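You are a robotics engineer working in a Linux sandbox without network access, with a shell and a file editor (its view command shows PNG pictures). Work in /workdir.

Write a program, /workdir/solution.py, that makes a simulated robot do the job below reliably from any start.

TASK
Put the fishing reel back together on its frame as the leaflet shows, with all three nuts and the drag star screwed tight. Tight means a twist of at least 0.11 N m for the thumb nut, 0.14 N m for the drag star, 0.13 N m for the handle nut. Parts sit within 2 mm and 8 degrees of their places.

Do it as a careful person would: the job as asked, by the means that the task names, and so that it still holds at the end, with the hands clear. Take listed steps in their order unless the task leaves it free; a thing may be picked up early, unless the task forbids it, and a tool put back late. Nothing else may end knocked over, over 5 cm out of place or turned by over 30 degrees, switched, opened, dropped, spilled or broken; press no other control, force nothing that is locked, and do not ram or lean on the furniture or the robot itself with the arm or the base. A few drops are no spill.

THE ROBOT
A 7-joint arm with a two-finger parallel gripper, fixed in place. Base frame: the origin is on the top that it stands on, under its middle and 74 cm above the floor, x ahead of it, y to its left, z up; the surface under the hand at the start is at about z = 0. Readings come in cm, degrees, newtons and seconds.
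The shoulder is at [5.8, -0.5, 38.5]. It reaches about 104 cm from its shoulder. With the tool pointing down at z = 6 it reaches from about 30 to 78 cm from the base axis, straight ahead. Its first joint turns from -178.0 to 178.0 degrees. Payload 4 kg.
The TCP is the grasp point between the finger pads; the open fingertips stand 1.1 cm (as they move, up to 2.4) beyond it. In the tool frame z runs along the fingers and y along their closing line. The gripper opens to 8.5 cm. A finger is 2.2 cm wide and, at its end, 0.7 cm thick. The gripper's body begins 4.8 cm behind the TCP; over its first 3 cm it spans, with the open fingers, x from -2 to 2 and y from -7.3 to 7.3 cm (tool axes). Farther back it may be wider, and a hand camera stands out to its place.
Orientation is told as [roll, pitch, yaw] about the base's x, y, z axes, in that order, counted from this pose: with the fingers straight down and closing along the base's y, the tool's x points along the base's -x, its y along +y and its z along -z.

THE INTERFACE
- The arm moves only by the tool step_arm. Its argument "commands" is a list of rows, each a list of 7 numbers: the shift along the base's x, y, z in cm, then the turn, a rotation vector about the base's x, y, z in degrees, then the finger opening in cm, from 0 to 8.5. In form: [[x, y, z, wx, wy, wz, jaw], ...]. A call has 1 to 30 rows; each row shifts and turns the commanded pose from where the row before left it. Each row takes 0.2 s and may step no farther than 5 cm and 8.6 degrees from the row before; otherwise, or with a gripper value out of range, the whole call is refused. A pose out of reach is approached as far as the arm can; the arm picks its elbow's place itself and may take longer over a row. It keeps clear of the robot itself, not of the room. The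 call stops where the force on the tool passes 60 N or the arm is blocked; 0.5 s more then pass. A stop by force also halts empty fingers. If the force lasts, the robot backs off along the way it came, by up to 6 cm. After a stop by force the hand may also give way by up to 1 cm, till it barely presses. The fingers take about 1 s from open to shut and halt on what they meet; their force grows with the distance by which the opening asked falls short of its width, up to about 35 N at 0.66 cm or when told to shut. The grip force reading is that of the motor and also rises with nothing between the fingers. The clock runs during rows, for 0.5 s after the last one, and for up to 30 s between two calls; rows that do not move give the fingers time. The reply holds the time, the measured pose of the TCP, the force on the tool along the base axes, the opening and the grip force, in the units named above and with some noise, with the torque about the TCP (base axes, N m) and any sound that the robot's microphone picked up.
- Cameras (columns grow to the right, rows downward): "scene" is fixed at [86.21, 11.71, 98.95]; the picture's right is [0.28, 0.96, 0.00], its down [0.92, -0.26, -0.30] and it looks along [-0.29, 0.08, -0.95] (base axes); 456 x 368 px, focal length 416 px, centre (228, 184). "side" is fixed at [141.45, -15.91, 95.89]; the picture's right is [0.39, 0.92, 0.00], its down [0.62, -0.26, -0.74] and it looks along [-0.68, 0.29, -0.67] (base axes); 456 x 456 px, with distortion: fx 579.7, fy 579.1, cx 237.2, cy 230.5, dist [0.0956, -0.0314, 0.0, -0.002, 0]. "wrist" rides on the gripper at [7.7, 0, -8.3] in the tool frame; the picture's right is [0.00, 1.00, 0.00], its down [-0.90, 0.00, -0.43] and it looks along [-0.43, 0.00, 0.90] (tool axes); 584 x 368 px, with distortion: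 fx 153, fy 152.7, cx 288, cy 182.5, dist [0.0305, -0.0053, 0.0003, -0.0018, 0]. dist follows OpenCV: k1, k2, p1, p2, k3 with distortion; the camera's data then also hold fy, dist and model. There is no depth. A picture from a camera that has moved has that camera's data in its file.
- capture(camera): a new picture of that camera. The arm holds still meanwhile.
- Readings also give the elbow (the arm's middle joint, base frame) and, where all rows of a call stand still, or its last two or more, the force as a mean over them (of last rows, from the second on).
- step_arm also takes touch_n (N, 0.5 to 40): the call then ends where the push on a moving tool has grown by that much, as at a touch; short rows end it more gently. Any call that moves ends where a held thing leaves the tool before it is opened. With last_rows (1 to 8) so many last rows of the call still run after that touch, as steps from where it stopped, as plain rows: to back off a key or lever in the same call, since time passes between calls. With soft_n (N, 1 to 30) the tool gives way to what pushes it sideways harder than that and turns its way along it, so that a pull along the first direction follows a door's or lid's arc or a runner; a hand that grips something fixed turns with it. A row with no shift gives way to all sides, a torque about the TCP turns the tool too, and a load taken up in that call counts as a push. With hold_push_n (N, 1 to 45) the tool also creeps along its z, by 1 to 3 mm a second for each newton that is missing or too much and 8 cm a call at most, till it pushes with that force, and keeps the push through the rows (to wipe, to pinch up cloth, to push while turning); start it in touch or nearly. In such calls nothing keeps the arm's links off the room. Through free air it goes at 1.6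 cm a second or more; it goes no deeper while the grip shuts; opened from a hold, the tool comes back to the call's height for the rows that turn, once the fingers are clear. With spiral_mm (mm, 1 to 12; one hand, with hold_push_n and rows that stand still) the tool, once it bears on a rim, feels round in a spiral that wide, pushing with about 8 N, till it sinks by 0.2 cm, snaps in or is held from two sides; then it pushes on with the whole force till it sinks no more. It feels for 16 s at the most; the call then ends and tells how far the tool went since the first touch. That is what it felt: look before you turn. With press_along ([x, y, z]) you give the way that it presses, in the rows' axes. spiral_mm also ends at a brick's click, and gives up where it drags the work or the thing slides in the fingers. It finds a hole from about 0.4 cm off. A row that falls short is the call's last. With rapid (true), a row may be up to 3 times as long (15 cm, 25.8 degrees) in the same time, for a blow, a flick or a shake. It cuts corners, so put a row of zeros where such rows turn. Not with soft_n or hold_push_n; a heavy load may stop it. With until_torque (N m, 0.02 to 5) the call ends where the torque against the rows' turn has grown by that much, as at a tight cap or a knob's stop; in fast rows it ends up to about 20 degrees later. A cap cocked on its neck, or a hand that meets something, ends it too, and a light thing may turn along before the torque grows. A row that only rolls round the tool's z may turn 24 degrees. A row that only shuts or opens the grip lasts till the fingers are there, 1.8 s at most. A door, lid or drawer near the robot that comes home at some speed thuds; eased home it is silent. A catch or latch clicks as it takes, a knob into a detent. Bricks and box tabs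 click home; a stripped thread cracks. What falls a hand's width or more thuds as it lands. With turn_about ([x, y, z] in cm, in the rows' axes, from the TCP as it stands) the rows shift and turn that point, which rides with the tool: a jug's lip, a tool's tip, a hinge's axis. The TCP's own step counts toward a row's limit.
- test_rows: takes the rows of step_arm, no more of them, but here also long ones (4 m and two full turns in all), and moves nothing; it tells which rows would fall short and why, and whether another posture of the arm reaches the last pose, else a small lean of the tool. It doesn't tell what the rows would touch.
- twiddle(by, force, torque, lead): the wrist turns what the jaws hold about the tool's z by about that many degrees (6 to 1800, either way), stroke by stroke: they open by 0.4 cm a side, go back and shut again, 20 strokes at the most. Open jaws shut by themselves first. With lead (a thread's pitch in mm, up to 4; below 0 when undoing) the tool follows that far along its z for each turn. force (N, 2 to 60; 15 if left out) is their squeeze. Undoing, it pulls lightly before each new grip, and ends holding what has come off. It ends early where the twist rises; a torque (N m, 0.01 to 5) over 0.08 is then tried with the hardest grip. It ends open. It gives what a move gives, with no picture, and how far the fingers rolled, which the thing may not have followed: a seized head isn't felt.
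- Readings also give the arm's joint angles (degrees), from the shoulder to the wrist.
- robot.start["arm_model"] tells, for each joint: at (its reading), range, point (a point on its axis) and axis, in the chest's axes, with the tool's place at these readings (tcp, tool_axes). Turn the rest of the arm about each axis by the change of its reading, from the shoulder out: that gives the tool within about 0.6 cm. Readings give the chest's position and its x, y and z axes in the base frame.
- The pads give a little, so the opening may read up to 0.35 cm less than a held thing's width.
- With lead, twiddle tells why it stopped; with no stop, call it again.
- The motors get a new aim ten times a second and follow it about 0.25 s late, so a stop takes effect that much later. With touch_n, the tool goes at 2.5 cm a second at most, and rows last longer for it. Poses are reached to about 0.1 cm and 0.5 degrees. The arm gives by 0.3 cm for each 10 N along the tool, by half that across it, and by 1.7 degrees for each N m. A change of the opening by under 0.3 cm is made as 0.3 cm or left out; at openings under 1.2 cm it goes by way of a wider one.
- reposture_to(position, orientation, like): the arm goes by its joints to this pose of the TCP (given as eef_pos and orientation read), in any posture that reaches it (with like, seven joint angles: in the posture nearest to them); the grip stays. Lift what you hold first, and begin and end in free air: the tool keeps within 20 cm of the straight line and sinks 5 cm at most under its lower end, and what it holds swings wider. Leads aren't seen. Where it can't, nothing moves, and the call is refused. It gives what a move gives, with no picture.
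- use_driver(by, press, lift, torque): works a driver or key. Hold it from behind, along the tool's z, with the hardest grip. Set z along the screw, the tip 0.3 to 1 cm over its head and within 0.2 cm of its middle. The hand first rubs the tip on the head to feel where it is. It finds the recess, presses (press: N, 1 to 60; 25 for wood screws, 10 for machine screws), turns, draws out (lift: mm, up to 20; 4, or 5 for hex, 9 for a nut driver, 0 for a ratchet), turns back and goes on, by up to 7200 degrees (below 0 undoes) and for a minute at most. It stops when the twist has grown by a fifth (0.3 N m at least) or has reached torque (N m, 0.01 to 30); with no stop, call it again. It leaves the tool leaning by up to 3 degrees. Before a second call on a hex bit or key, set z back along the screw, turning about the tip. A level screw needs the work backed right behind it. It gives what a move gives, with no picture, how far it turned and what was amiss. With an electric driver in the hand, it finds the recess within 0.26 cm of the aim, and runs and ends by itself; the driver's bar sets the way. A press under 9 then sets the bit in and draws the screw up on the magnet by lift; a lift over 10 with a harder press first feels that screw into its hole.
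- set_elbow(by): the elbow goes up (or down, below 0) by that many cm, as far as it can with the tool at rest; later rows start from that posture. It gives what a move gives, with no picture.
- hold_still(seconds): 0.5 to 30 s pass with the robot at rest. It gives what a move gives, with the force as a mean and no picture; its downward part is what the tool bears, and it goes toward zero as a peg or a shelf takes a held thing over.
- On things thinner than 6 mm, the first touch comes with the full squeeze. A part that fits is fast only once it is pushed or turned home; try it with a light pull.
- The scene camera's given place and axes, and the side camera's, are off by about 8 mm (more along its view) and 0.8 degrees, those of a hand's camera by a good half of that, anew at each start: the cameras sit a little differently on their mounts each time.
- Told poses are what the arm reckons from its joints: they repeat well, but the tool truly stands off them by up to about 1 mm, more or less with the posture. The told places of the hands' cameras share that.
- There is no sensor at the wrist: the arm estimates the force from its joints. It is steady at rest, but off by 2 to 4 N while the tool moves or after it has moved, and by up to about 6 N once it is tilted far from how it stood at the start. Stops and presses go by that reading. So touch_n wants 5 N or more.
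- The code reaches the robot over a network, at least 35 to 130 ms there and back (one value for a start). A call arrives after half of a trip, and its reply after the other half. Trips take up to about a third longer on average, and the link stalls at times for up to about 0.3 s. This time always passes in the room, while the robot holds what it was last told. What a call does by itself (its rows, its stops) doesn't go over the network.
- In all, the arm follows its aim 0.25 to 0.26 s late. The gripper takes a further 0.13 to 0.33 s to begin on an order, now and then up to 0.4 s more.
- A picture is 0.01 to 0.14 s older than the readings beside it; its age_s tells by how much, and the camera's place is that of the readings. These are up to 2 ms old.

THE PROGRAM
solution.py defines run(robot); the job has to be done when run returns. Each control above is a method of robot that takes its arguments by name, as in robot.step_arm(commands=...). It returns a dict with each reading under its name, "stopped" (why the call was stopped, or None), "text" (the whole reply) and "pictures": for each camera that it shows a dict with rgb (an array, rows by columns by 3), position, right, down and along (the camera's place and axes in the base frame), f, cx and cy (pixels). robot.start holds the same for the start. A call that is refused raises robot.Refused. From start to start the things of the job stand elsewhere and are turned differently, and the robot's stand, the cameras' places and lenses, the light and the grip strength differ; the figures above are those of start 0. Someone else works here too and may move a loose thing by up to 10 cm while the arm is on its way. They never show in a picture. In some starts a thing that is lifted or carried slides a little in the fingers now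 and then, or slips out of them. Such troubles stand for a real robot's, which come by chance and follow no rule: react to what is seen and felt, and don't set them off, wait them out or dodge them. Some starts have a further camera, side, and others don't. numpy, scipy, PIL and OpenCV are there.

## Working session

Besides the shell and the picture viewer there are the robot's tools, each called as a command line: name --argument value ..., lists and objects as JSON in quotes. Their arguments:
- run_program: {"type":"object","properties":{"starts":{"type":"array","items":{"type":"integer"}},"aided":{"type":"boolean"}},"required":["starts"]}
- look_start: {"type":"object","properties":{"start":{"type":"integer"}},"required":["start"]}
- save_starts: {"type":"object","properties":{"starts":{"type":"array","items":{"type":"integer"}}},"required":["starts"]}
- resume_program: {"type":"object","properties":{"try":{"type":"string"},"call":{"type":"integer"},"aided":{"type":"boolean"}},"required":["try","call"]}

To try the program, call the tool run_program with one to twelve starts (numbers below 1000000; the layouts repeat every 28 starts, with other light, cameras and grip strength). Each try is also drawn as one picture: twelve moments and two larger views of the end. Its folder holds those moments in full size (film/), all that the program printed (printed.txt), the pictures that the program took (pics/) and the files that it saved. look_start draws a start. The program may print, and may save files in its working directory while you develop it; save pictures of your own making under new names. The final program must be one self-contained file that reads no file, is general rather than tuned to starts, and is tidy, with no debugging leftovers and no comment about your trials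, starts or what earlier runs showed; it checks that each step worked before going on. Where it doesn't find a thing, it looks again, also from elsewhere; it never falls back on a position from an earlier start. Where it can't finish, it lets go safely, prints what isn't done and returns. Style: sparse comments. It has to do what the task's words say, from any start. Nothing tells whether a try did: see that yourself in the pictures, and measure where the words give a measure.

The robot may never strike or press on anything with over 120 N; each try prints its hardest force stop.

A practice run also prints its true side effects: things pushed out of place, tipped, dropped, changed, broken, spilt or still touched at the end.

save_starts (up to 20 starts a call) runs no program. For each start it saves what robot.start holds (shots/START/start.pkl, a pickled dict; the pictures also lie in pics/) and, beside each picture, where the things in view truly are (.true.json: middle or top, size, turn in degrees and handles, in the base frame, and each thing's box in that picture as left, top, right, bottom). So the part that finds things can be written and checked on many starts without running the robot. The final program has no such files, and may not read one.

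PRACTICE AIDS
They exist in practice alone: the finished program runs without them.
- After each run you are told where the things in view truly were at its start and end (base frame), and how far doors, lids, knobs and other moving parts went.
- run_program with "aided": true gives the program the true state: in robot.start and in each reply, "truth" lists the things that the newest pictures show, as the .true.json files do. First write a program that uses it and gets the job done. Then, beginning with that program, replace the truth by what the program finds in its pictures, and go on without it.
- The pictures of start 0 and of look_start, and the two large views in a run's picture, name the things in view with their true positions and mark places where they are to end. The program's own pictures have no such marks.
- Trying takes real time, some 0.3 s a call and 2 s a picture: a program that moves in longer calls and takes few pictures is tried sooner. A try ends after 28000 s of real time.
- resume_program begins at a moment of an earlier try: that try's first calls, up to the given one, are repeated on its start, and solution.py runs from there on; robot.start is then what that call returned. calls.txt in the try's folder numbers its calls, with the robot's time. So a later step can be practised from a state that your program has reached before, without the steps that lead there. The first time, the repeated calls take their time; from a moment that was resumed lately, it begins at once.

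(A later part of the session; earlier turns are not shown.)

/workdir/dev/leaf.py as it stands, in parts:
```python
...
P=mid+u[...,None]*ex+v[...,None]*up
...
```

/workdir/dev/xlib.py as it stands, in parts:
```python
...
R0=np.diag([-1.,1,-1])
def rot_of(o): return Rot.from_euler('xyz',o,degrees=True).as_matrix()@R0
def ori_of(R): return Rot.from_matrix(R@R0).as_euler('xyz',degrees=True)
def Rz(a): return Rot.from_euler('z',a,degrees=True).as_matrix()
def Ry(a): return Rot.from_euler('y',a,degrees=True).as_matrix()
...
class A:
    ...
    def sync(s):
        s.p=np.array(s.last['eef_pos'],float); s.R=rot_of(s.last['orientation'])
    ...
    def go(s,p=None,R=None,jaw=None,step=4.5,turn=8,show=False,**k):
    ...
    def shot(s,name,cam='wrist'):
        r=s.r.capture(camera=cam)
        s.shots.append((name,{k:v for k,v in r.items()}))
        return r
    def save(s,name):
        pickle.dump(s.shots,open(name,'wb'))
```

View /workdir/pics/m.png

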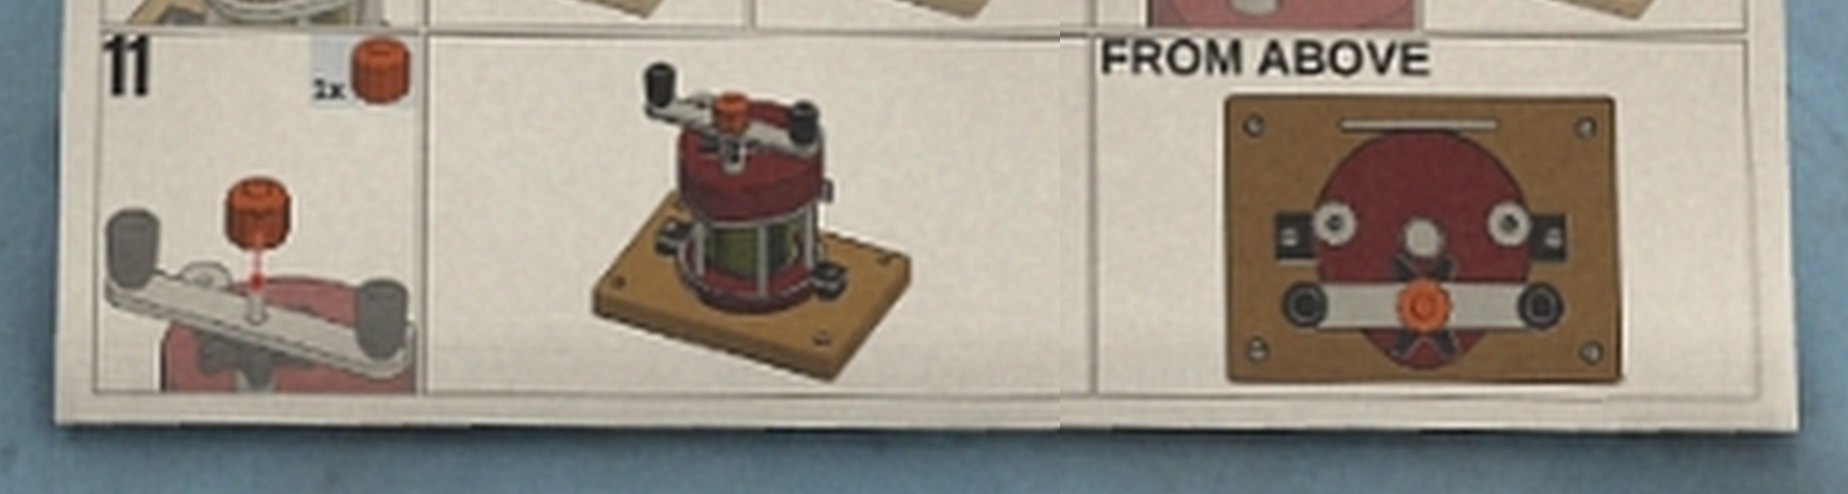

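```bash
cd /workdir; cat >> dev/xlib.py <<'EOF'

class Kin:
    def __init__(s,start):
        m=start['arm_model']; s.at=np.array(m['at']); s.rng=np.array(m['range'])
        C=np.array(start['chest position'])
        s.pt=np.array(m['point'])+C; s.ax=np.array(m['axis']); s.ax/=np.linalg.norm(s.ax,axis=1)[:,None]
        s.tcp=np.array(m['tcp'])+C; s.R=np.array(m['tool_axes']).T
    def fk(s,q):
        R=np.eye(3); t=np.zeros(3); P=[];Ax=[]
        for i in range(7):
            P.append(R@s.pt[i]+t); Ax.append(R@s.ax[i])
            r=cv2.Rodrigues(s.ax[i]*np.radians(q[i]-s.at[i]))[0]
            t=t+R@(s.pt[i]-r@s.pt[i]); R=R@r
        return R@s.tcp+t,R@s.R,np.array(P),np.array(Ax)
EOF
python3 - <<'EOF'
import sys; sys.path.insert(0,'dev')
from xlib import *
np.set_printoptions(precision=3,suppress=True)
for i in (0,1,4):
    s=pickle.load(open(f'shots/{i}/start.pkl','rb'))
    k=Kin(s); p,R,P,Ax=k.fk(np.zeros(7)); print(p);print(R);print(np.c_[P,Ax])
for i in range(28):
    s=pickle.load(open(f'shots/{i}/start.pkl','rb'))
    w=s['pictures']['wrist']; R=rot_of(s['orientation']); 
    print(i,R.T@(w['position']-s['eef_pos']),R.T@w['along'],R.T@w['right'],w['f'],w['fy'],w['cx'],w['cy'],w['dist'], s['joint angles'])
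EOF
```

```text
[  5.991   0.156 142.942]
[[-1.  0. -0.]
 [-0. -1.  0.]
 [-0.  0.  1.]]
[[  6.      0.01   25.65    0.      0.      1.   ]
 [  5.998  -0.531  38.48   -0.      1.      0.   ]
 [  5.994  -1.17   59.522   0.     -0.     -1.   ]
 [  5.999  -0.531  80.555  -0.      1.     -0.   ]
 [  5.996   0.108 101.399   0.     -0.     -1.   ]
 [  5.991   0.122 111.992  -0.      1.     -0.   ]
 [  5.991   0.146 128.742   0.     -0.     -1.   ]]
[  6.013   0.139 142.963]
[[-1.  0.  0.]
 [-0. -1. -0.]
 [ 0. -0.  1.]]
[[  6.      0.01   25.66    0.      0.      1.   ]
 [  6.005  -0.528  38.49    0.      1.      0.   ]
 [  6.     -1.162  59.531  -0.      0.     -1.   ]
 [  5.998  -0.526  80.571   0.      1.      0.   ]
 [  5.999   0.108 101.412   0.      0.     -1.   ]
 [  5.998   0.127 112.013   0.      1.     -0.   ]
 [  6.006   0.145 128.753  -0.      0.     -1.   ]]
[  6.025   0.14  142.963]
[[-1.  0.  0.]
 [-0. -1. -0.]
 [ 0. -0.  1.]]
[[  6.01    0.01   25.66    0.      0.      1.   ]
 [  6.013  -0.527  38.49   -0.      1.      0.   ]
 [  6.008  -1.159  59.535  -0.      0.     -1.   ]
 [  6.004  -0.53   80.568  -0.      1.      0.   ]
 [  6.001   0.114 101.416  -0.      0.     -1.   ]
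 [  6.008   0.128 112.013  -0.      1.     -0.   ]
 [  6.015   0.139 128.753  -0.      0.     -1.   ]]
0 [ 7.765  0.06  -8.324] [-0.431  0.001  0.902] [-0.001  1.    -0.002] 153.0 152.7 288.0 182.5 [ 0.03  -0.005  0.    -0.002  0.   ] [-27.3, 37.2, -56.5, 78.3, 30.7, 80.4, 151.4]
1 [ 7.764 -0.013 -8.296] [-0.43   0.     0.903] [0. 1. 0.] 153.0 152.7 288.0 182.5 [ 0.03  -0.005  0.    -0.002  0.   ] [58.2, 14.7, -4.4, 98.2, 1.1, 67.1, 117.0]
2 [ 7.726 -0.06  -8.303] [-0.429 -0.     0.903] [0. 1. 0.] 153.0 152.7 288.0 182.5 [ 0.03  -0.005  0.    -0.002  0.   ] [24.0, 32.2, 45.9, 86.9, -23.9, 70.9, -154.7]
3 [ 7.6  -0.05 -8.29] [-0.431 -0.001  0.902] [-0.001  1.     0.001] 153.0 152.7 288.0 182.5 [ 0.03  -0.005  0.    -0.002  0.   ] [86.2, 24.3, -5.8, 93.1, 2.7, 62.7, 87.3]
4 [ 7.616 -0.037 -8.313] [-0.429 -0.     0.903] [-0.  1. -0.] 153.0 152.7 288.0 182.5 [ 0.03  -0.005  0.    -0.002  0.   ] [-26.9, 28.0, 15.7, 84.6, -7.9, 68.4, -136.2]
5 [ 7.74 -0.02 -8.31] [-0.432 -0.001  0.902] [-0.001  1.     0.001] 153.0 152.7 288.0 182.5 [ 0.03  -0.005  0.    -0.002  0.   ] [23.6, 27.0, -17.1, 73.7, 7.8, 80.5, 139.8]
6 [ 7.65  -0.029 -8.3  ] [-0.431  0.001  0.903] [ 0.001  1.    -0.   ] 153.0 152.7 288.0 182.5 [ 0.03  -0.005  0.    -0.002  0.   ] [-42.5, 39.8, -78.1, 96.3, 39.8, 77.5, 137.6]
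7 [ 7.655 -0.064 -8.307] [-0.431 -0.001  0.903] [-0.001  1.     0.   ] 153.0 152.7 288.0 182.5 [ 0.03  -0.005  0.    -0.002  0.   ] [-22.7, 39.3, -55.5, 85.2, 33.1, 73.0, 143.5]
8 [ 7.69  0.09 -8.32] [-0.43  -0.001  0.903] [0.001 1.    0.002] 153.0 152.7 288.0 182.5 [ 0.03  -0.005  0.    -0.002  0.   ] [15.4, 28.8, -25.8, 77.6, 12.5, 76.3, 138.7]
9 [ 7.701 -0.081 -8.307] [-0.43   0.001  0.903] [ 0.001  1.    -0.001] 153.0 152.7 288.0 182.5 [ 0.03  -0.005  0.    -0.002  0.   ] [-35.5, 37.5, -60.5, 80.3, 32.4, 80.5, 154.8]
10 [ 7.686 -0.075 -8.324] [-0.431 -0.001  0.902] [-0.002  1.     0.   ] 153.0 152.7 288.0 182.5 [ 0.03  -0.005  0.    -0.002  0.   ] [25.4, 24.7, 45.0, 94.2, -18.6, 68.8, -155.9]
11 [ 7.72  -0.043 -8.32 ] [-0.43  -0.     0.903] [0.001 1.    0.001] 153.0 152.7 288.0 182.5 [ 0.03  -0.005  0.    -0.002  0.   ] [71.6, 24.0, -8.0, 95.2, 3.7, 61.1, 99.2]
12 [ 7.76  0.11 -8.29] [-0.43   0.002  0.903] [ 0.002  1.    -0.001] 153.0 152.7 288.0 182.5 [ 0.03  -0.005  0.    -0.002  0.   ] [52.4, 28.5, -5.9, 82.3, 3.0, 69.4, 121.4]
13 [ 7.66  0.08 -8.31] [-0.43  -0.001  0.903] [0.001 1.    0.001] 153.0 152.7 288.0 182.5 [ 0.03  -0.005  0.    -0.002  0.   ] [66.5, 22.6, -6.7, 95.6, 2.9, 62.0, 105.9]
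14 [ 7.75 -0.02 -8.31] [-0.429  0.001  0.903] [ 0.002  1.    -0.   ] 153.0 152.7 288.0 182.5 [ 0.03  -0.005  0.    -0.002  0.   ] [15.2, 28.9, -25.7, 77.9, 12.5, 76.0, 138.8]
15 [ 7.6    0.024 -8.3  ] [-0.43   0.001  0.903] [ 0.001  1.    -0.001] 153.0 152.7 288.0 182.5 [ 0.03  -0.005  0.    -0.002  0.   ] [-29.1, 37.6, -58.0, 81.4, 31.8, 78.3, 150.3]
16 [ 7.736  0.014 -8.204] [-0.432 -0.001  0.902] [-0.003  1.     0.   ] 153.0 152.7 288.0 182.5 [ 0.03  -0.005  0.    -0.002  0.   ] [40.7, 14.6, -7.2, 96.8, 2.0, 68.5, 131.6]
17 [ 7.88   0.084 -8.22 ] [-0.432 -0.     0.902] [-0.001  1.    -0.   ] 153.0 152.7 288.0 182.5 [ 0.03  -0.005  0.    -0.002  0.   ] [-9.9, 20.7, -48.4, 92.0, 15.9, 74.5, 139.1]
18 [ 7.75   0.027 -8.29 ] [-0.431 -0.002  0.902] [-0.002  1.     0.001] 153.0 152.7 288.0 182.5 [ 0.03  -0.005  0.    -0.002  0.   ] [-16.3, 23.7, -48.6, 95.1, 18.6, 69.7, 143.4]
19 [ 7.72  0.06 -8.3 ] [-0.429 -0.001  0.903] [0.    1.    0.001] 153.0 152.7 288.0 182.5 [ 0.03  -0.005  0.    -0.002  0.   ] [52.5, 28.4, -8.8, 91.1, 4.8, 60.9, 117.4]
20 [ 7.706  0.077 -8.293] [-0.431  0.001  0.902] [-0.001  1.    -0.001] 153.0 152.7 288.0 182.5 [ 0.03  -0.005  0.    -0.002  0.   ] [-38.7, 28.4, -59.4, 97.0, 25.9, 69.6, 152.9]
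21 [ 7.65   0.073 -8.31 ] [-0.429  0.     0.903] [ 0.  1. -0.] 153.0 152.7 288.0 182.5 [ 0.03  -0.005  0.    -0.002  0.   ] [25.9, 22.4, 54.0, 90.1, -18.4, 77.0, -149.7]
22 [ 7.67  -0.104 -8.29 ] [-0.431  0.     0.902] [-0.002  1.    -0.001] 153.0 152.7 288.0 182.5 [ 0.03  -0.005  0.    -0.002  0.   ] [-28.0, 47.5, -63.6, 79.4, 42.4, 78.6, 144.1]
23 [ 7.61  0.02 -8.3 ] [-0.43   0.     0.903] [0.001 1.    0.   ] 153.0 152.7 288.0 182.5 [ 0.03  -0.005  0.    -0.002  0.   ] [-22.7, 27.8, 23.1, 79.2, -10.9, 75.2, -133.8]
24 [ 7.724 -0.069 -8.307] [-0.43   0.001  0.903] [ 0.     1.    -0.001] 153.0 152.7 288.0 182.5 [ 0.03  -0.005  0.    -0.002  0.   ] [87.1, 28.5, -6.6, 82.4, 3.2, 69.2, 85.9]
25 [ 7.65 -0.06 -8.31] [-0.432 -0.     0.902] [0. 1. 0.] 153.0 152.7 288.0 182.5 [ 0.03  -0.005  0.    -0.002  0.   ] [53.8, 22.5, -5.6, 83.1, 2.2, 74.5, 120.4]
26 [ 7.75  -0.076 -8.28 ] [-0.43  -0.001  0.903] [0.    1.    0.001] 153.0 152.7 288.0 182.5 [ 0.03  -0.005  0.    -0.002  0.   ] [24.4, 27.4, -13.6, 78.2, 6.4, 75.0, 141.8]
27 [ 7.56  0.   -7.92] [-0.431  0.     0.902] [-0.     1.    -0.001] 153.0 152.7 288.0 182.5 [ 0.03  -0.005  0.    -0.002  0.   ] [-46.2, 41.3, -86.3, 90.4, 41.3, 87.2, 138.7]
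```

```bash
cd /workdir; cat >> dev/xlib.py <<'EOF'

def ik(k,p,R,q3=0.):
    from scipy.optimize import least_squares
    az=np.degrees(np.arctan2(p[1],p[0]-6))
    best=None
    x=R[:,0]; yaw=np.degrees(np.arctan2(x[1],x[0]))
    q7=(yaw-az+180)%360-180
    def f(v):
        q=np.array([v[0],v[1],q3,v[2],v[3],v[4],v[5]])
        P,Q,_,_=k.fk(q)
        return np.r_[P-p,Rot.from_matrix(Q@R.T).as_rotvec()*30]
    r=least_squares(f,[az,45,80,0,55,q7])
    v=r.x
    return np.array([v[0],v[1],q3,v[2],v[3],v[4],v[5]]),np.linalg.norm(r.fun)
def down(camaz,tilt=0.):
    "tool down, camera on the side camaz; tilt>0 swings the fingers toward the camera's side"
    return Rz(camaz+180)@Ry(tilt)@R0
def azim(p): return np.degrees(np.arctan2(p[1],p[0]-6))
EOF
python3 - <<'EOF'
import sys; sys.path.insert(0,'dev')
from xlib import *
import json
np.set_printoptions(precision=1,suppress=True)
s=pickle.load(open(f'shots/19/start.pkl','rb')); k=Kin(s)
print(down(0,30))
for a in (0,60): print(ik(k,np.array([50,0,10.]),down(a)))
for t in json.load(open('shots/19/pics/000_scene.true.json'))['things']: print(t['name'],t['centre'],t['yaw'])
for r,t in [(11,-20),(11,-30),(11,-40),(11,-50),(15,-20),(15,-30),(20,-10),(20,-20),(24,0),(26,0),(72,0),(74,0),(76,10),(80,15),(80,20),(85,25),(85,30),(88,35),(91,40),(91,45),(96,55),(96,60),(96,65)]:
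    for z in (1,12):
        q,e=ik(k,np.array([6+r,0,z]),down(0,t)); print(r,t,z,q,round(e,2),end='   ')
    print()
EOF
```

```text
[[ 0.9 -0.   0.5]
 [-0.  -1.  -0. ]
 [ 0.5  0.  -0.9]]
(array([ -0.2,  44.1,   0. , 107.9,  -0. ,  28. ,   0.2]), np.float64(1.8370998860483063e-09))
(array([ -0.2,  44.1,   0. , 107.9,  -0. ,  28. ,  60.2]), np.float64(1.8440810960362486e-09))
line spool [20.0, 34.0, 4.6] 12.0
bridge plate [2.6, 42.6, 3.7] 116.0
pinion [30.6, 29.3, 0.7] 97.0
main gear [34.5, 21.5, 0.5] -74.0
drag washer [17.4, 18.0, 1.7] -37.0
drag sleeve [39.0, 49.0, 1.4] -22.0
side cover [51.3, 46.3, 1.9] 163.0
paddle handle [53.8, 19.9, 1.6] 141.0
thumb nut [42.5, 42.7, 0.8] 83.0
thumb nut [57.0, 30.9, 0.8] 56.0
drag star [64.7, 23.9, 0.5] 161.0
handle nut [25.2, 49.0, 0.9] -29.0
spool block [20.0, 34.0, 0.7] 12.0
leaflet [40.0, 63.9, 13.3] 0.0
washer peg [17.4, 18.0, 1.1] -37.0
11 -20 1 [  -0.3  158.7    0.   212.9   -0.8 -171.5   -0.5] 0.0   11 -20 12 [ -0.3  36.4   0.  149.7   0.5  13.8  -0.1] 0.0   
11 -30 1 [ -0.3  63.6   0.  137.3   0.8   9.1  -0.6] 0.0   11 -30 12 [ -0.3  41.    0.  141.    0.3  27.9  -0. ] 0.0   
11 -40 1 [ -0.2  66.6   0.  127.6   0.3  25.8  -0.1] 0.0   11 -40 12 [ -0.2  47.1   0.  132.7   0.2  40.2   0. ] 0.0   
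11 -50 1 [ -0.2  71.4   0.  118.    0.2  40.6  -0. ] 0.0   11 -50 12 [ -0.2  53.8   0.  124.8   0.2  51.4   0. ] 0.0   
15 -20 1 [ -0.3  59.8   0.  140.2 -43.2  -0.1  43.4] 0.0   15 -20 12 [ -0.3  36.    0.  142.4   0.2  21.6   0. ] 0.0   
15 -30 1 [ -0.2  61.5   0.  130.4   0.4  18.1  -0.1] 0.0   15 -30 12 [ -0.2  41.2   0.  133.7   0.2  35.    0. ] 0.0   
20 -10 1 [ -0.3  57.2   0.  141.3  -0.3  -8.5   0.6] 0.0   20 -10 12 [ -0.3  32.9   0.  142.5   0.2  14.7   0.1] 0.0   
20 -20 1 [ -0.2  57.4   0.  131.5   0.4  11.1  -0.2] 0.0   20 -20 12 [ -0.2  37.    0.  133.3   0.2  29.7   0.1] 0.0   
24 0 1 [ -0.3  57.2   0.  144.    0.  -21.2   0.3] 0.0   24 0 12 [ -0.3  31.6   0.  144.8  -0.    3.6   0.3] 0.0   
26 0 1 [ -0.3  55.8   0.  140.4   0.  -16.2   0.3] 0.0   26 0 12 [ -0.3  32.    0.  141.2  -0.    6.8   0.3] 0.0   
72 0 1 [-0.1 86.2  0.  21.   0.  72.8  0.1] 0.0   72 0 12 [-0.1 76.9  0.  22.3  0.  80.8  0.1] 0.0   
74 0 1 [-0.1 95.1  0.  -0.   0.  84.2  0.1] 0.55   74 0 12 [-0.1 86.5  0.  -0.   0.  92.9  0.1] 0.44   
76 10 1 [-0.1 82.7  0.  30.5 -0.  56.9  0.1] 0.0   76 10 12 [-0.1 73.2  0.  31.8 -0.  65.   0.1] 0.0   
80 15 1 [-0.1 87.4  0.  20.2 -0.  57.4  0.1] 0.0   80 15 12 [-0.1 77.5  0.  22.8 -0.  64.6  0.1] 0.0   
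80 20 1 [-0.1 81.5  0.  36.3 -0.  42.2  0.1] 0.0   80 20 12 [-0.1 71.5  0.  38.6 -0.  50.   0.1] 0.0   
85 25 1 [-0.1 89.4  0.  18.8 -0.1 46.8  0.1] 0.0   85 25 12 [-0.1 78.5  0.  23.9 -0.  52.5  0.1] 0.0   
85 30 1 [-0.1 84.2  0.  34.1 -0.1 31.7  0.2] 0.0   85 30 12 [-0.1 73.5  0.  38.3 -0.1 38.3  0.2] 0.0   
88 35 1 [-0.1 87.6  0.  28.5 -0.1 28.9  0.2] 0.0   88 35 12 [-0.1 76.2  0.  34.5 -0.1 34.2  0.2] 0.0   
91 40 1 [-0.1 92.5  0.  19.8 -0.1 27.7  0.2] 0.0   91 40 12 [-0.1 79.7  0.  29.3 -0.1 31.   0.2] 0.0   
91 45 1 [-0.1 89.4  0.  31.2 -0.3 14.4  0.4] 0.0   91 45 12 [-0.1 77.   0.  39.5 -0.2 18.5  0.3] 0.0   
96 55 1 [ -0.1 102.3   0.    7.6  -0.3  15.1   0.4] 0.0   96 55 12 [-0.1 84.6  0.  29.2 -0.4 11.2  0.5] 0.0   
96 60 1 [-0.1 99.9  0.  18.1 -2.6  2.   2.6] 0.0   96 60 12 [-0.1 83.9  0.  35.6 -9.8  0.5  9.8] 0.0   
96 65 1 [ -0.1 100.4   0.   21.9   0.8  -7.3  -0.7] 0.0   96 65 12 [-0.1 84.3  0.  39.6  0.6 -8.9 -0.6] 0.0   
```

```bash
cd /workdir; cat >> dev/xlib.py <<'EOF'

def home(a,k,p):
    R=down(azim(p)); q,e=ik(k,np.array(p,float),R)
    a.last=a.r.reposture_to(position=list(map(float,p)),orientation=list(map(float,ori_of(R))),like=list(map(float,q)))
    a.sync(); a.p=np.array(p,float); a.R=R
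def roll_to(a,camaz):
    cur=np.degrees(np.arctan2(a.R[1,0],a.R[0,0])); az=azim(a.p)
    c=(cur-az+180)%360-180; t=(camaz-az+180)%360-180
    n=int(np.ceil(abs(t-c)/20))
    if n:
        a.last=a.r.step_arm(commands=[[0,0,0,0,0,float((t-c)/n),a.jaw]]*n); a.R=Rz(t-c)@a.R
EOF
cat > solution.py <<'EOF'
import sys; sys.path.insert(0,'/workdir/dev')
from xlib import *
def run(robot):
    a=A(robot); k=Kin(robot.start)
    T={}
    for t in robot.start['truth']: T[t['name']]=t
    home(a,k,[a.p[0],a.p[1]-5,35]); print(a.last['text'])
    s19=abs(T['line spool']['centre'][0]-20)<.1
    names=['line spool','bridge plate','main gear','drag sleeve','side cover','paddle handle','handle nut'] if s19 else ['line spool','drag washer','pinion','drag star','thumb nut']
    for n in names:
        c=np.array(T[n]['centre']); top=T[n]['foot_top_z'][1]
        a.go([a.p[0],a.p[1],22]); 
        d=azim(c)-azim(a.p); a.go([c[0],c[1],22],Rz(d)@a.R)
        for rel in (-135,-45,45,135):
            roll_to(a,azim(c)+rel)
            z=max(top+2.5,14 if n in('line spool','drag sleeve') and not (s19 and n=='line spool') else 0)
            a.go([c[0],c[1],z]); r=a.shot(f'{n}:{rel}')
            a.go([c[0],c[1],max(z,16)])
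        print(n,a.last['joint angles'])
        roll_to(a,azim(c))
    if s19:
        c=np.array([38.,35.,0])
        a.go([a.p[0],a.p[1],25]); d=azim(c)-azim(a.p); a.go([c[0],c[1],25],Rz(d)@a.R)
        for rel in (-135,-90,-45,0,45,90,135):
            roll_to(a,azim(c)+rel)
            a.go([c[0],c[1],16]); a.shot(f'frame:{rel}')
            a.go(np.array([c[0],c[1],16])+a.R[:,0]*6) if abs(rel)>80 else a.go(np.array([c[0],c[1],16])-a.R[:,0]*7.7)
            a.shot(f'frameb:{rel}')
            a.go([c[0],c[1],16])
    a.go([a.p[0],a.p[1],30])
    a.save('shots.pkl')
EOF
```

```text
(no output)
```

run_program --starts '[19,13]' --aided true

```text
start 19: the program ran to its end; ended at 224 s after 179 calls; force stops 0; side effects: none; picture: runs/005_start19/film.png
truly, at the start (base frame, cm): line spool middle [20.0, 34.0, 4.6], turned 12.0 degrees; bridge plate middle [2.6, 42.6, 3.7], turned 116.0 degrees; pinion middle [30.6, 29.3, 0.7], turned 97.0 degrees; main gear middle [34.5, 21.5, 0.5], turned -74.0 degrees; drag washer middle [17.4, 18.0, 1.7], turned -37.0 degrees; drag sleeve middle [39.0, 49.0, 1.4], turned -22.0 degrees; side cover middle [51.3, 46.3, 1.9], turned 163.0 degrees; paddle handle middle [53.8, 19.9, 1.6], turned 141.0 degrees; thumb nut middle [42.5, 42.7, 0.8], turned 83.0 degrees; thumb nut middle [57.0, 30.9, 0.8], turned 56.0 degrees; drag star middle [64.7, 23.9, 0.5], turned 161.0 degrees; handle nut middle [25.2, 49.0, 0.9], turned -29.0 degrees; spool block middle [20.0, 34.0, 0.7], turned 12.0 degrees; leaflet middle [40.0, 63.9, 13.3], turned 0.0 degrees; washer peg middle [17.4, 18.0, 1.1], turned -37.0 degrees
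truly, at the end (base frame, cm): line spool middle [20.0, 34.0, 4.6], turned 12.0 degrees; bridge plate middle [2.6, 42.6, 3.7], turned 116.0 degrees; pinion middle [30.6, 29.3, 0.7], turned 97.0 degrees; main gear middle [34.5, 21.5, 0.5], turned -74.0 degrees; drag washer middle [17.4, 18.0, 1.7], turned -37.0 degrees; drag sleeve middle [39.0, 49.0, 1.4], turned -22.0 degrees; side cover middle [51.3, 46.3, 1.9], turned 163.0 degrees; paddle handle middle [53.8, 19.9, 1.6], turned 141.0 degrees; thumb nut middle [42.5, 42.7, 0.8], turned 83.0 degrees; thumb nut middle [57.0, 30.9, 0.8], turned 56.0 degrees; drag star middle [64.7, 23.9, 0.5], turned 161.0 degrees; handle nut middle [25.2, 49.0, 0.9], turned -29.0 degrees; spool block middle [20.0, 34.0, 0.7], turned 12.0 degrees; leaflet middle [40.0, 63.9, 13.3], turned 0.0 degrees; washer peg middle [17.4, 18.0, 1.1], turned -37.0 degrees
t: 6.8
eef_pos: [30.69, 35.18, 35.0]
orientation: [0.0, 0.1, -125.1]
force: [-0.3, -0.7, -0.5]
wrist_torque: [0.09, -0.14, -0.03]
gripper_width: 8.51
grip_force: 0.0
joint angles: [54.8, 19.4, 0.1, 93.5, -0.1, 67.0, 0.2]
elbow: [14.48, 11.1, 78.19]
chest position: [-0.01, -0.01, 38.47]
chest axes: [[1.0, 0.0, 0.0], [0.0, 1.0, 0.0], [0.0, 0.0, 1.0]]
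line spool [23.1, 59.3, -74.6, 118.7, 67.8, 63.5, 70.3]
bridge plate [52.3, 70.0, -82.2, 107.5, 73.0, 76.9, 73.0]
main gear [10.6, 36.1, -36.8, 121.4, 38.7, 34.3, 96.9]
drag sleeve [28.7, 71.2, -70.1, 70.7, 65.2, 78.6, 97.2]
side cover [24.5, 75.6, -71.7, 53.9, 67.6, 84.2, 105.5]
paddle handle [-11.5, 67.3, -71.4, 88.5, 65.7, 73.6, 87.7]
handle nut [36.1, 65.6, -67.8, 86.5, 62.6, 71.4, 89.9]

start 13: the program ran to its end; ended at 130 s after 97 calls; force stops 0; side effects: none; picture: runs/005_start13/film.png
truly, at the start (base frame, cm): line spool middle [37.4, 42.8, 4.1], turned -70.0 degrees; bridge plate middle [-0.7, 37.2, 3.7], turned 79.0 degrees; pinion middle [29.8, 18.9, 0.7], turned -57.0 degrees; main gear middle [28.8, 41.7, 0.5], turned 137.0 degrees; drag washer middle [16.8, 34.7, 1.7], turned -1.0 degrees; drag sleeve middle [72.9, 38.7, 1.4], turned -50.0 degrees; side cover middle [59.8, 39.5, 1.9], turned 7.0 degrees; paddle handle middle [61.4, 9.2, 1.6], turned 68.0 degrees; thumb nut middle [44.1, 22.7, 0.8], turned 89.0 degrees; thumb nut middle [52.6, 26.0, 0.8], turned -100.0 degrees; drag star middle [67.2, 19.1, 0.5], turned -174.0 degrees; handle nut middle [32.8, 26.5, 0.9], turned -169.0 degrees; spool block middle [21.0, 42.0, 0.7], turned 0.0 degrees; washer peg middle [16.8, 34.7, 1.1], turned -1.0 degrees; leaflet middle [49.5, 64.6, 13.3], turned 3.0 degrees
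truly, at the end (base frame, cm): line spool middle [37.4, 42.8, 4.1], turned -70.0 degrees; bridge plate middle [-0.7, 37.2, 3.7], turned 79.0 degrees; pinion middle [29.8, 18.9, 0.7], turned -57.0 degrees; main gear middle [28.8, 41.7, 0.5], turned 137.0 degrees; drag washer middle [16.8, 34.7, 1.7], turned -1.0 degrees; drag sleeve middle [72.9, 38.7, 1.4], turned -50.0 degrees; side cover middle [59.8, 39.5, 1.9], turned 7.0 degrees; paddle handle middle [61.4, 9.2, 1.6], turned 68.0 degrees; thumb nut middle [44.1, 22.7, 0.8], turned 89.0 degrees; thumb nut middle [52.6, 26.0, 0.8], turned -100.0 degrees; drag star middle [67.2, 19.1, 0.5], turned -174.0 degrees; handle nut middle [32.8, 26.5, 0.9], turned -169.0 degrees; leaflet middle [49.5, 64.6, 13.3], turned 3.0 degrees
t: 6.2
eef_pos: [19.95, 36.43, 34.95]
orientation: [-0.1, 0.0, -110.9]
force: [-1.7, -0.6, -2.2]
wrist_torque: [0.12, -0.29, 0.15]
gripper_width: 8.52
grip_force: 0.1
joint angles: [69.5, 14.5, 1.0, 100.6, -0.4, 65.0, 0.6]
elbow: [10.19, 9.71, 79.2]
chest position: [0.0, 0.01, 38.49]
chest axes: [[1.0, 0.0, 0.0], [0.0, 1.0, 0.0], [0.0, 0.0, 1.0]]
line spool [20.7, 67.0, -70.0, 86.1, 64.8, 73.1, 89.6]
drag washer [27.1, 63.4, -79.6, 119.8, 71.1, 68.8, 66.7]
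pinion [15.2, 30.3, -30.5, 131.1, 35.3, 26.4, 98.7]
drag star [-3.3, 71.9, -63.2, 56.0, 59.6, 79.6, 106.6]
thumb nut [-4.3, 69.9, -74.3, 85.0, 68.2, 76.9, 88.3]
```

```bash
cd /workdir; cat > dev/v.py <<'EOF'
import pickle,sys,numpy as np,cv2
def crop(p,c,half,k):
    im=p['rgb'][...,::-1]
    M=np.array([[k,0,-k*(c[0]-half)],[0,k,-k*(c[1]-half)]],float)
    return cv2.warpAffine(np.ascontiguousarray(im),M,(int(2*half*k),int(2*half*k)),flags=cv2.INTER_CUBIC)
def proj(p,P):
    q=(np.asarray(P,float)-p['position'])@np.array([p['right'],p['down'],p['along']]).T
    x=q[...,0]/q[...,2]; y=q[...,1]/q[...,2]; r2=x*x+y*y; d=p.get('dist',np.zeros(5)); g=1+d[0]*r2+d[1]*r2*r2
    return np.stack([(x*g+2*d[2]*x*y+d[3]*(r2+2*x*x))*p['f']+p['cx'],(y*g+d[2]*(r2+2*y*y)+2*d[3]*x*y)*p.get('fy',p['f'])+p['cy']],-1)
def tile(ims,n):
    h=max(i.shape[0] for i in ims); w=max(i.shape[1] for i in ims)
    ims=[np.pad(i,((0,h-i.shape[0]),(0,w-i.shape[1]),(0,0))) for i in ims]
    while len(ims)%n: ims.append(np.zeros_like(ims[0]))
    return np.vstack([np.hstack(ims[i:i+n]) for i in range(0,len(ims),n)])
EOF
python3 - <<'EOF'
import sys; sys.path.insert(0,'dev')
from v import *
S=pickle.load(open('runs/005_start19/shots.pkl','rb'))+pickle.load(open('runs/005_start13/shots.pkl','rb'))
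print(S[0][1].keys(), S[0][1]['text'])
ims=[]
for n,r in S:
    if n.startswith('frame'): continue
    p=r['pictures']['wrist']; nm=n.split(':')[0]
    ts=[t for t in r['truth'] if t['name']==nm]
    if not ts: continue
    t=min(ts,key=lambda t:np.linalg.norm(np.array(t['centre'])-p['position']))
    half=max(t['size'])*6.5+6
    ims.append(crop(p,proj(p,t['centre']),half,150/half))
cv2.imwrite('pics/m.png',tile(ims[:24],6)); cv2.imwrite('pics/m2.png',tile(ims[24:],6))
EOF
```

```text
dict_keys(['stopped', 'text', 'taken', 'truth', 'pictures']) taken
```

View /workdir/pics/m.png

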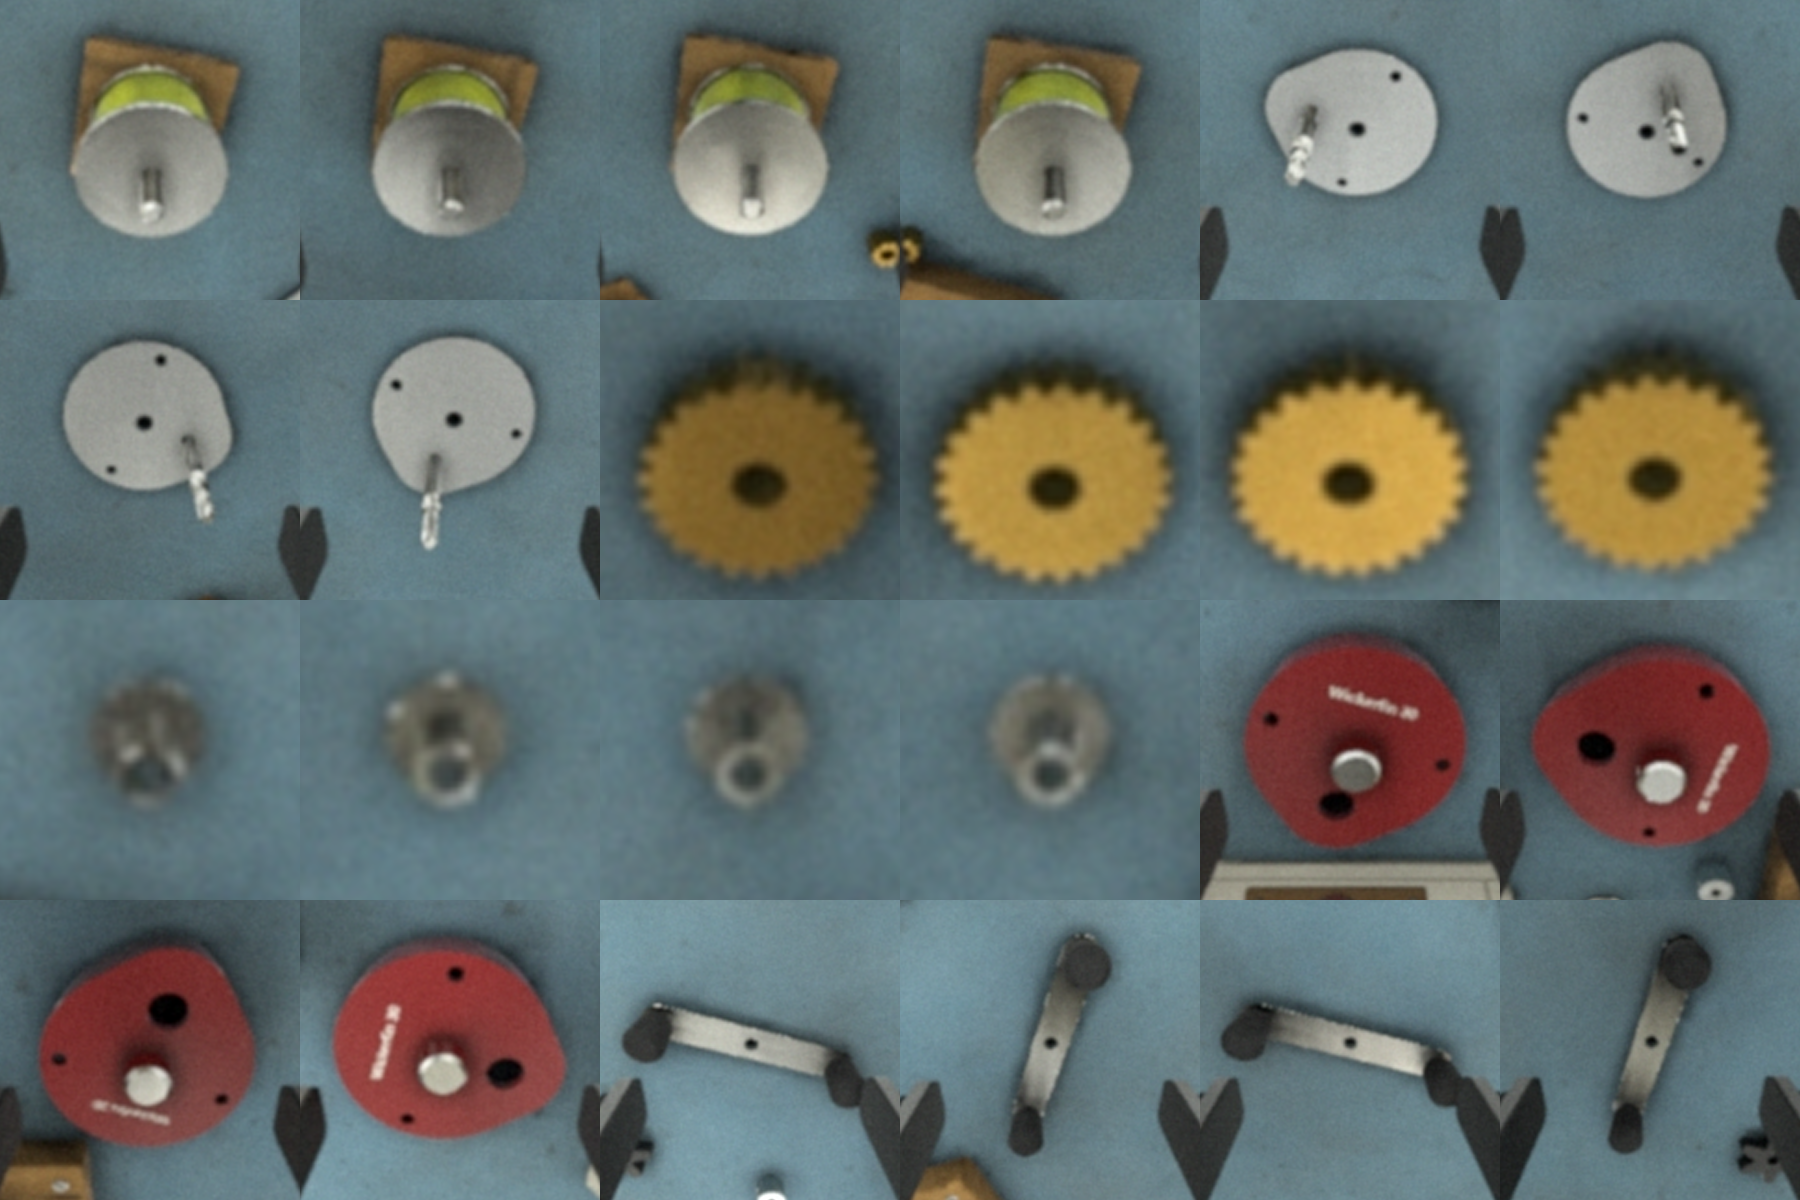

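View /workdir/pics/m2.png

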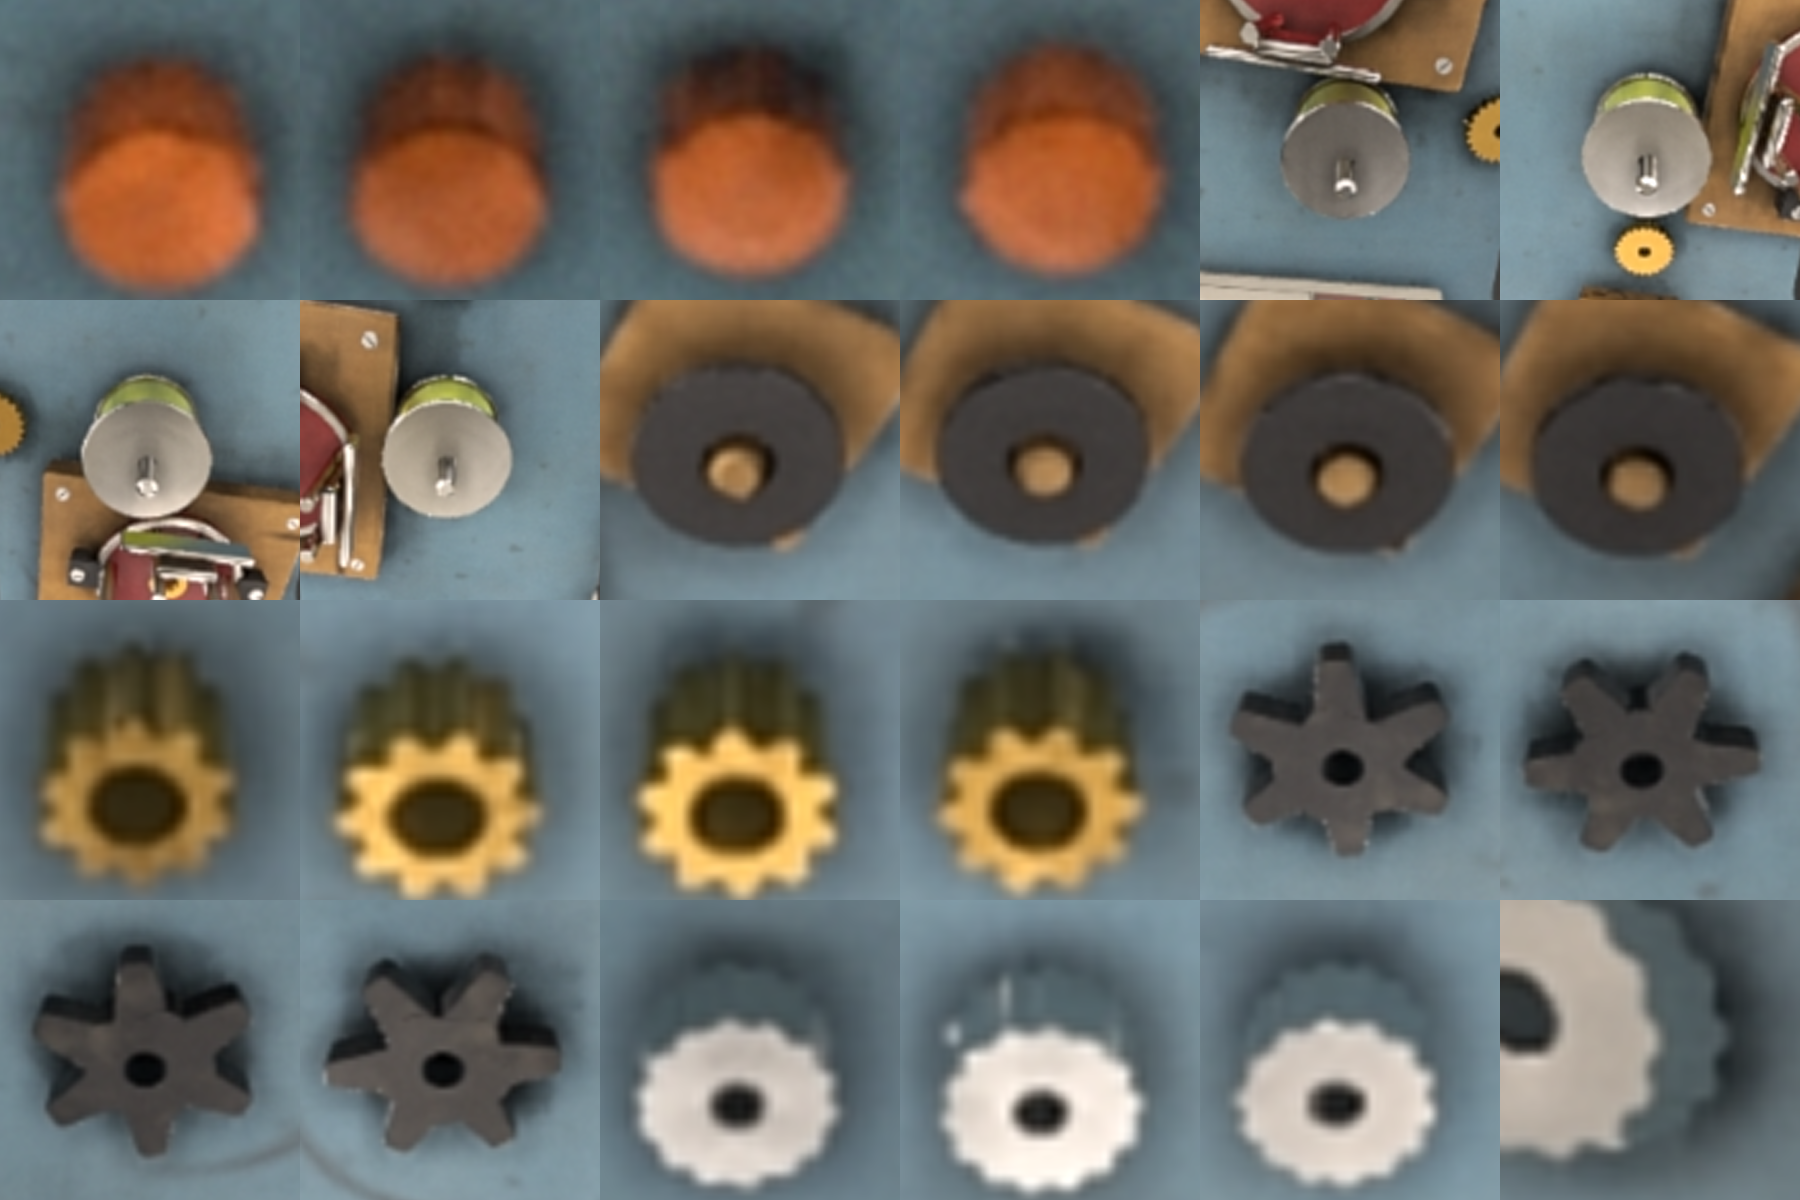

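```bash
cd /workdir; python3 - <<'EOF'
import sys; sys.path.insert(0,'dev')
from v import *
S=pickle.load(open('runs/005_start19/shots.pkl','rb'))
ims=[]
for n,r in S:
    if not n.startswith('frame'): continue
    p=r['pictures']['wrist']
    ims.append(crop(p,proj(p,[40,34,6]),70,450/140))
cv2.imwrite('pics/m.png',tile(ims[:12],4))
cv2.imwrite('pics/m2.png',cv2.resize(S[-14][1]['pictures']['wrist']['rgb'][...,::-1],None,fx=2.5,fy=2.5,interpolation=cv2.INTER_CUBIC))
EOF
```

```text
(no output)
```

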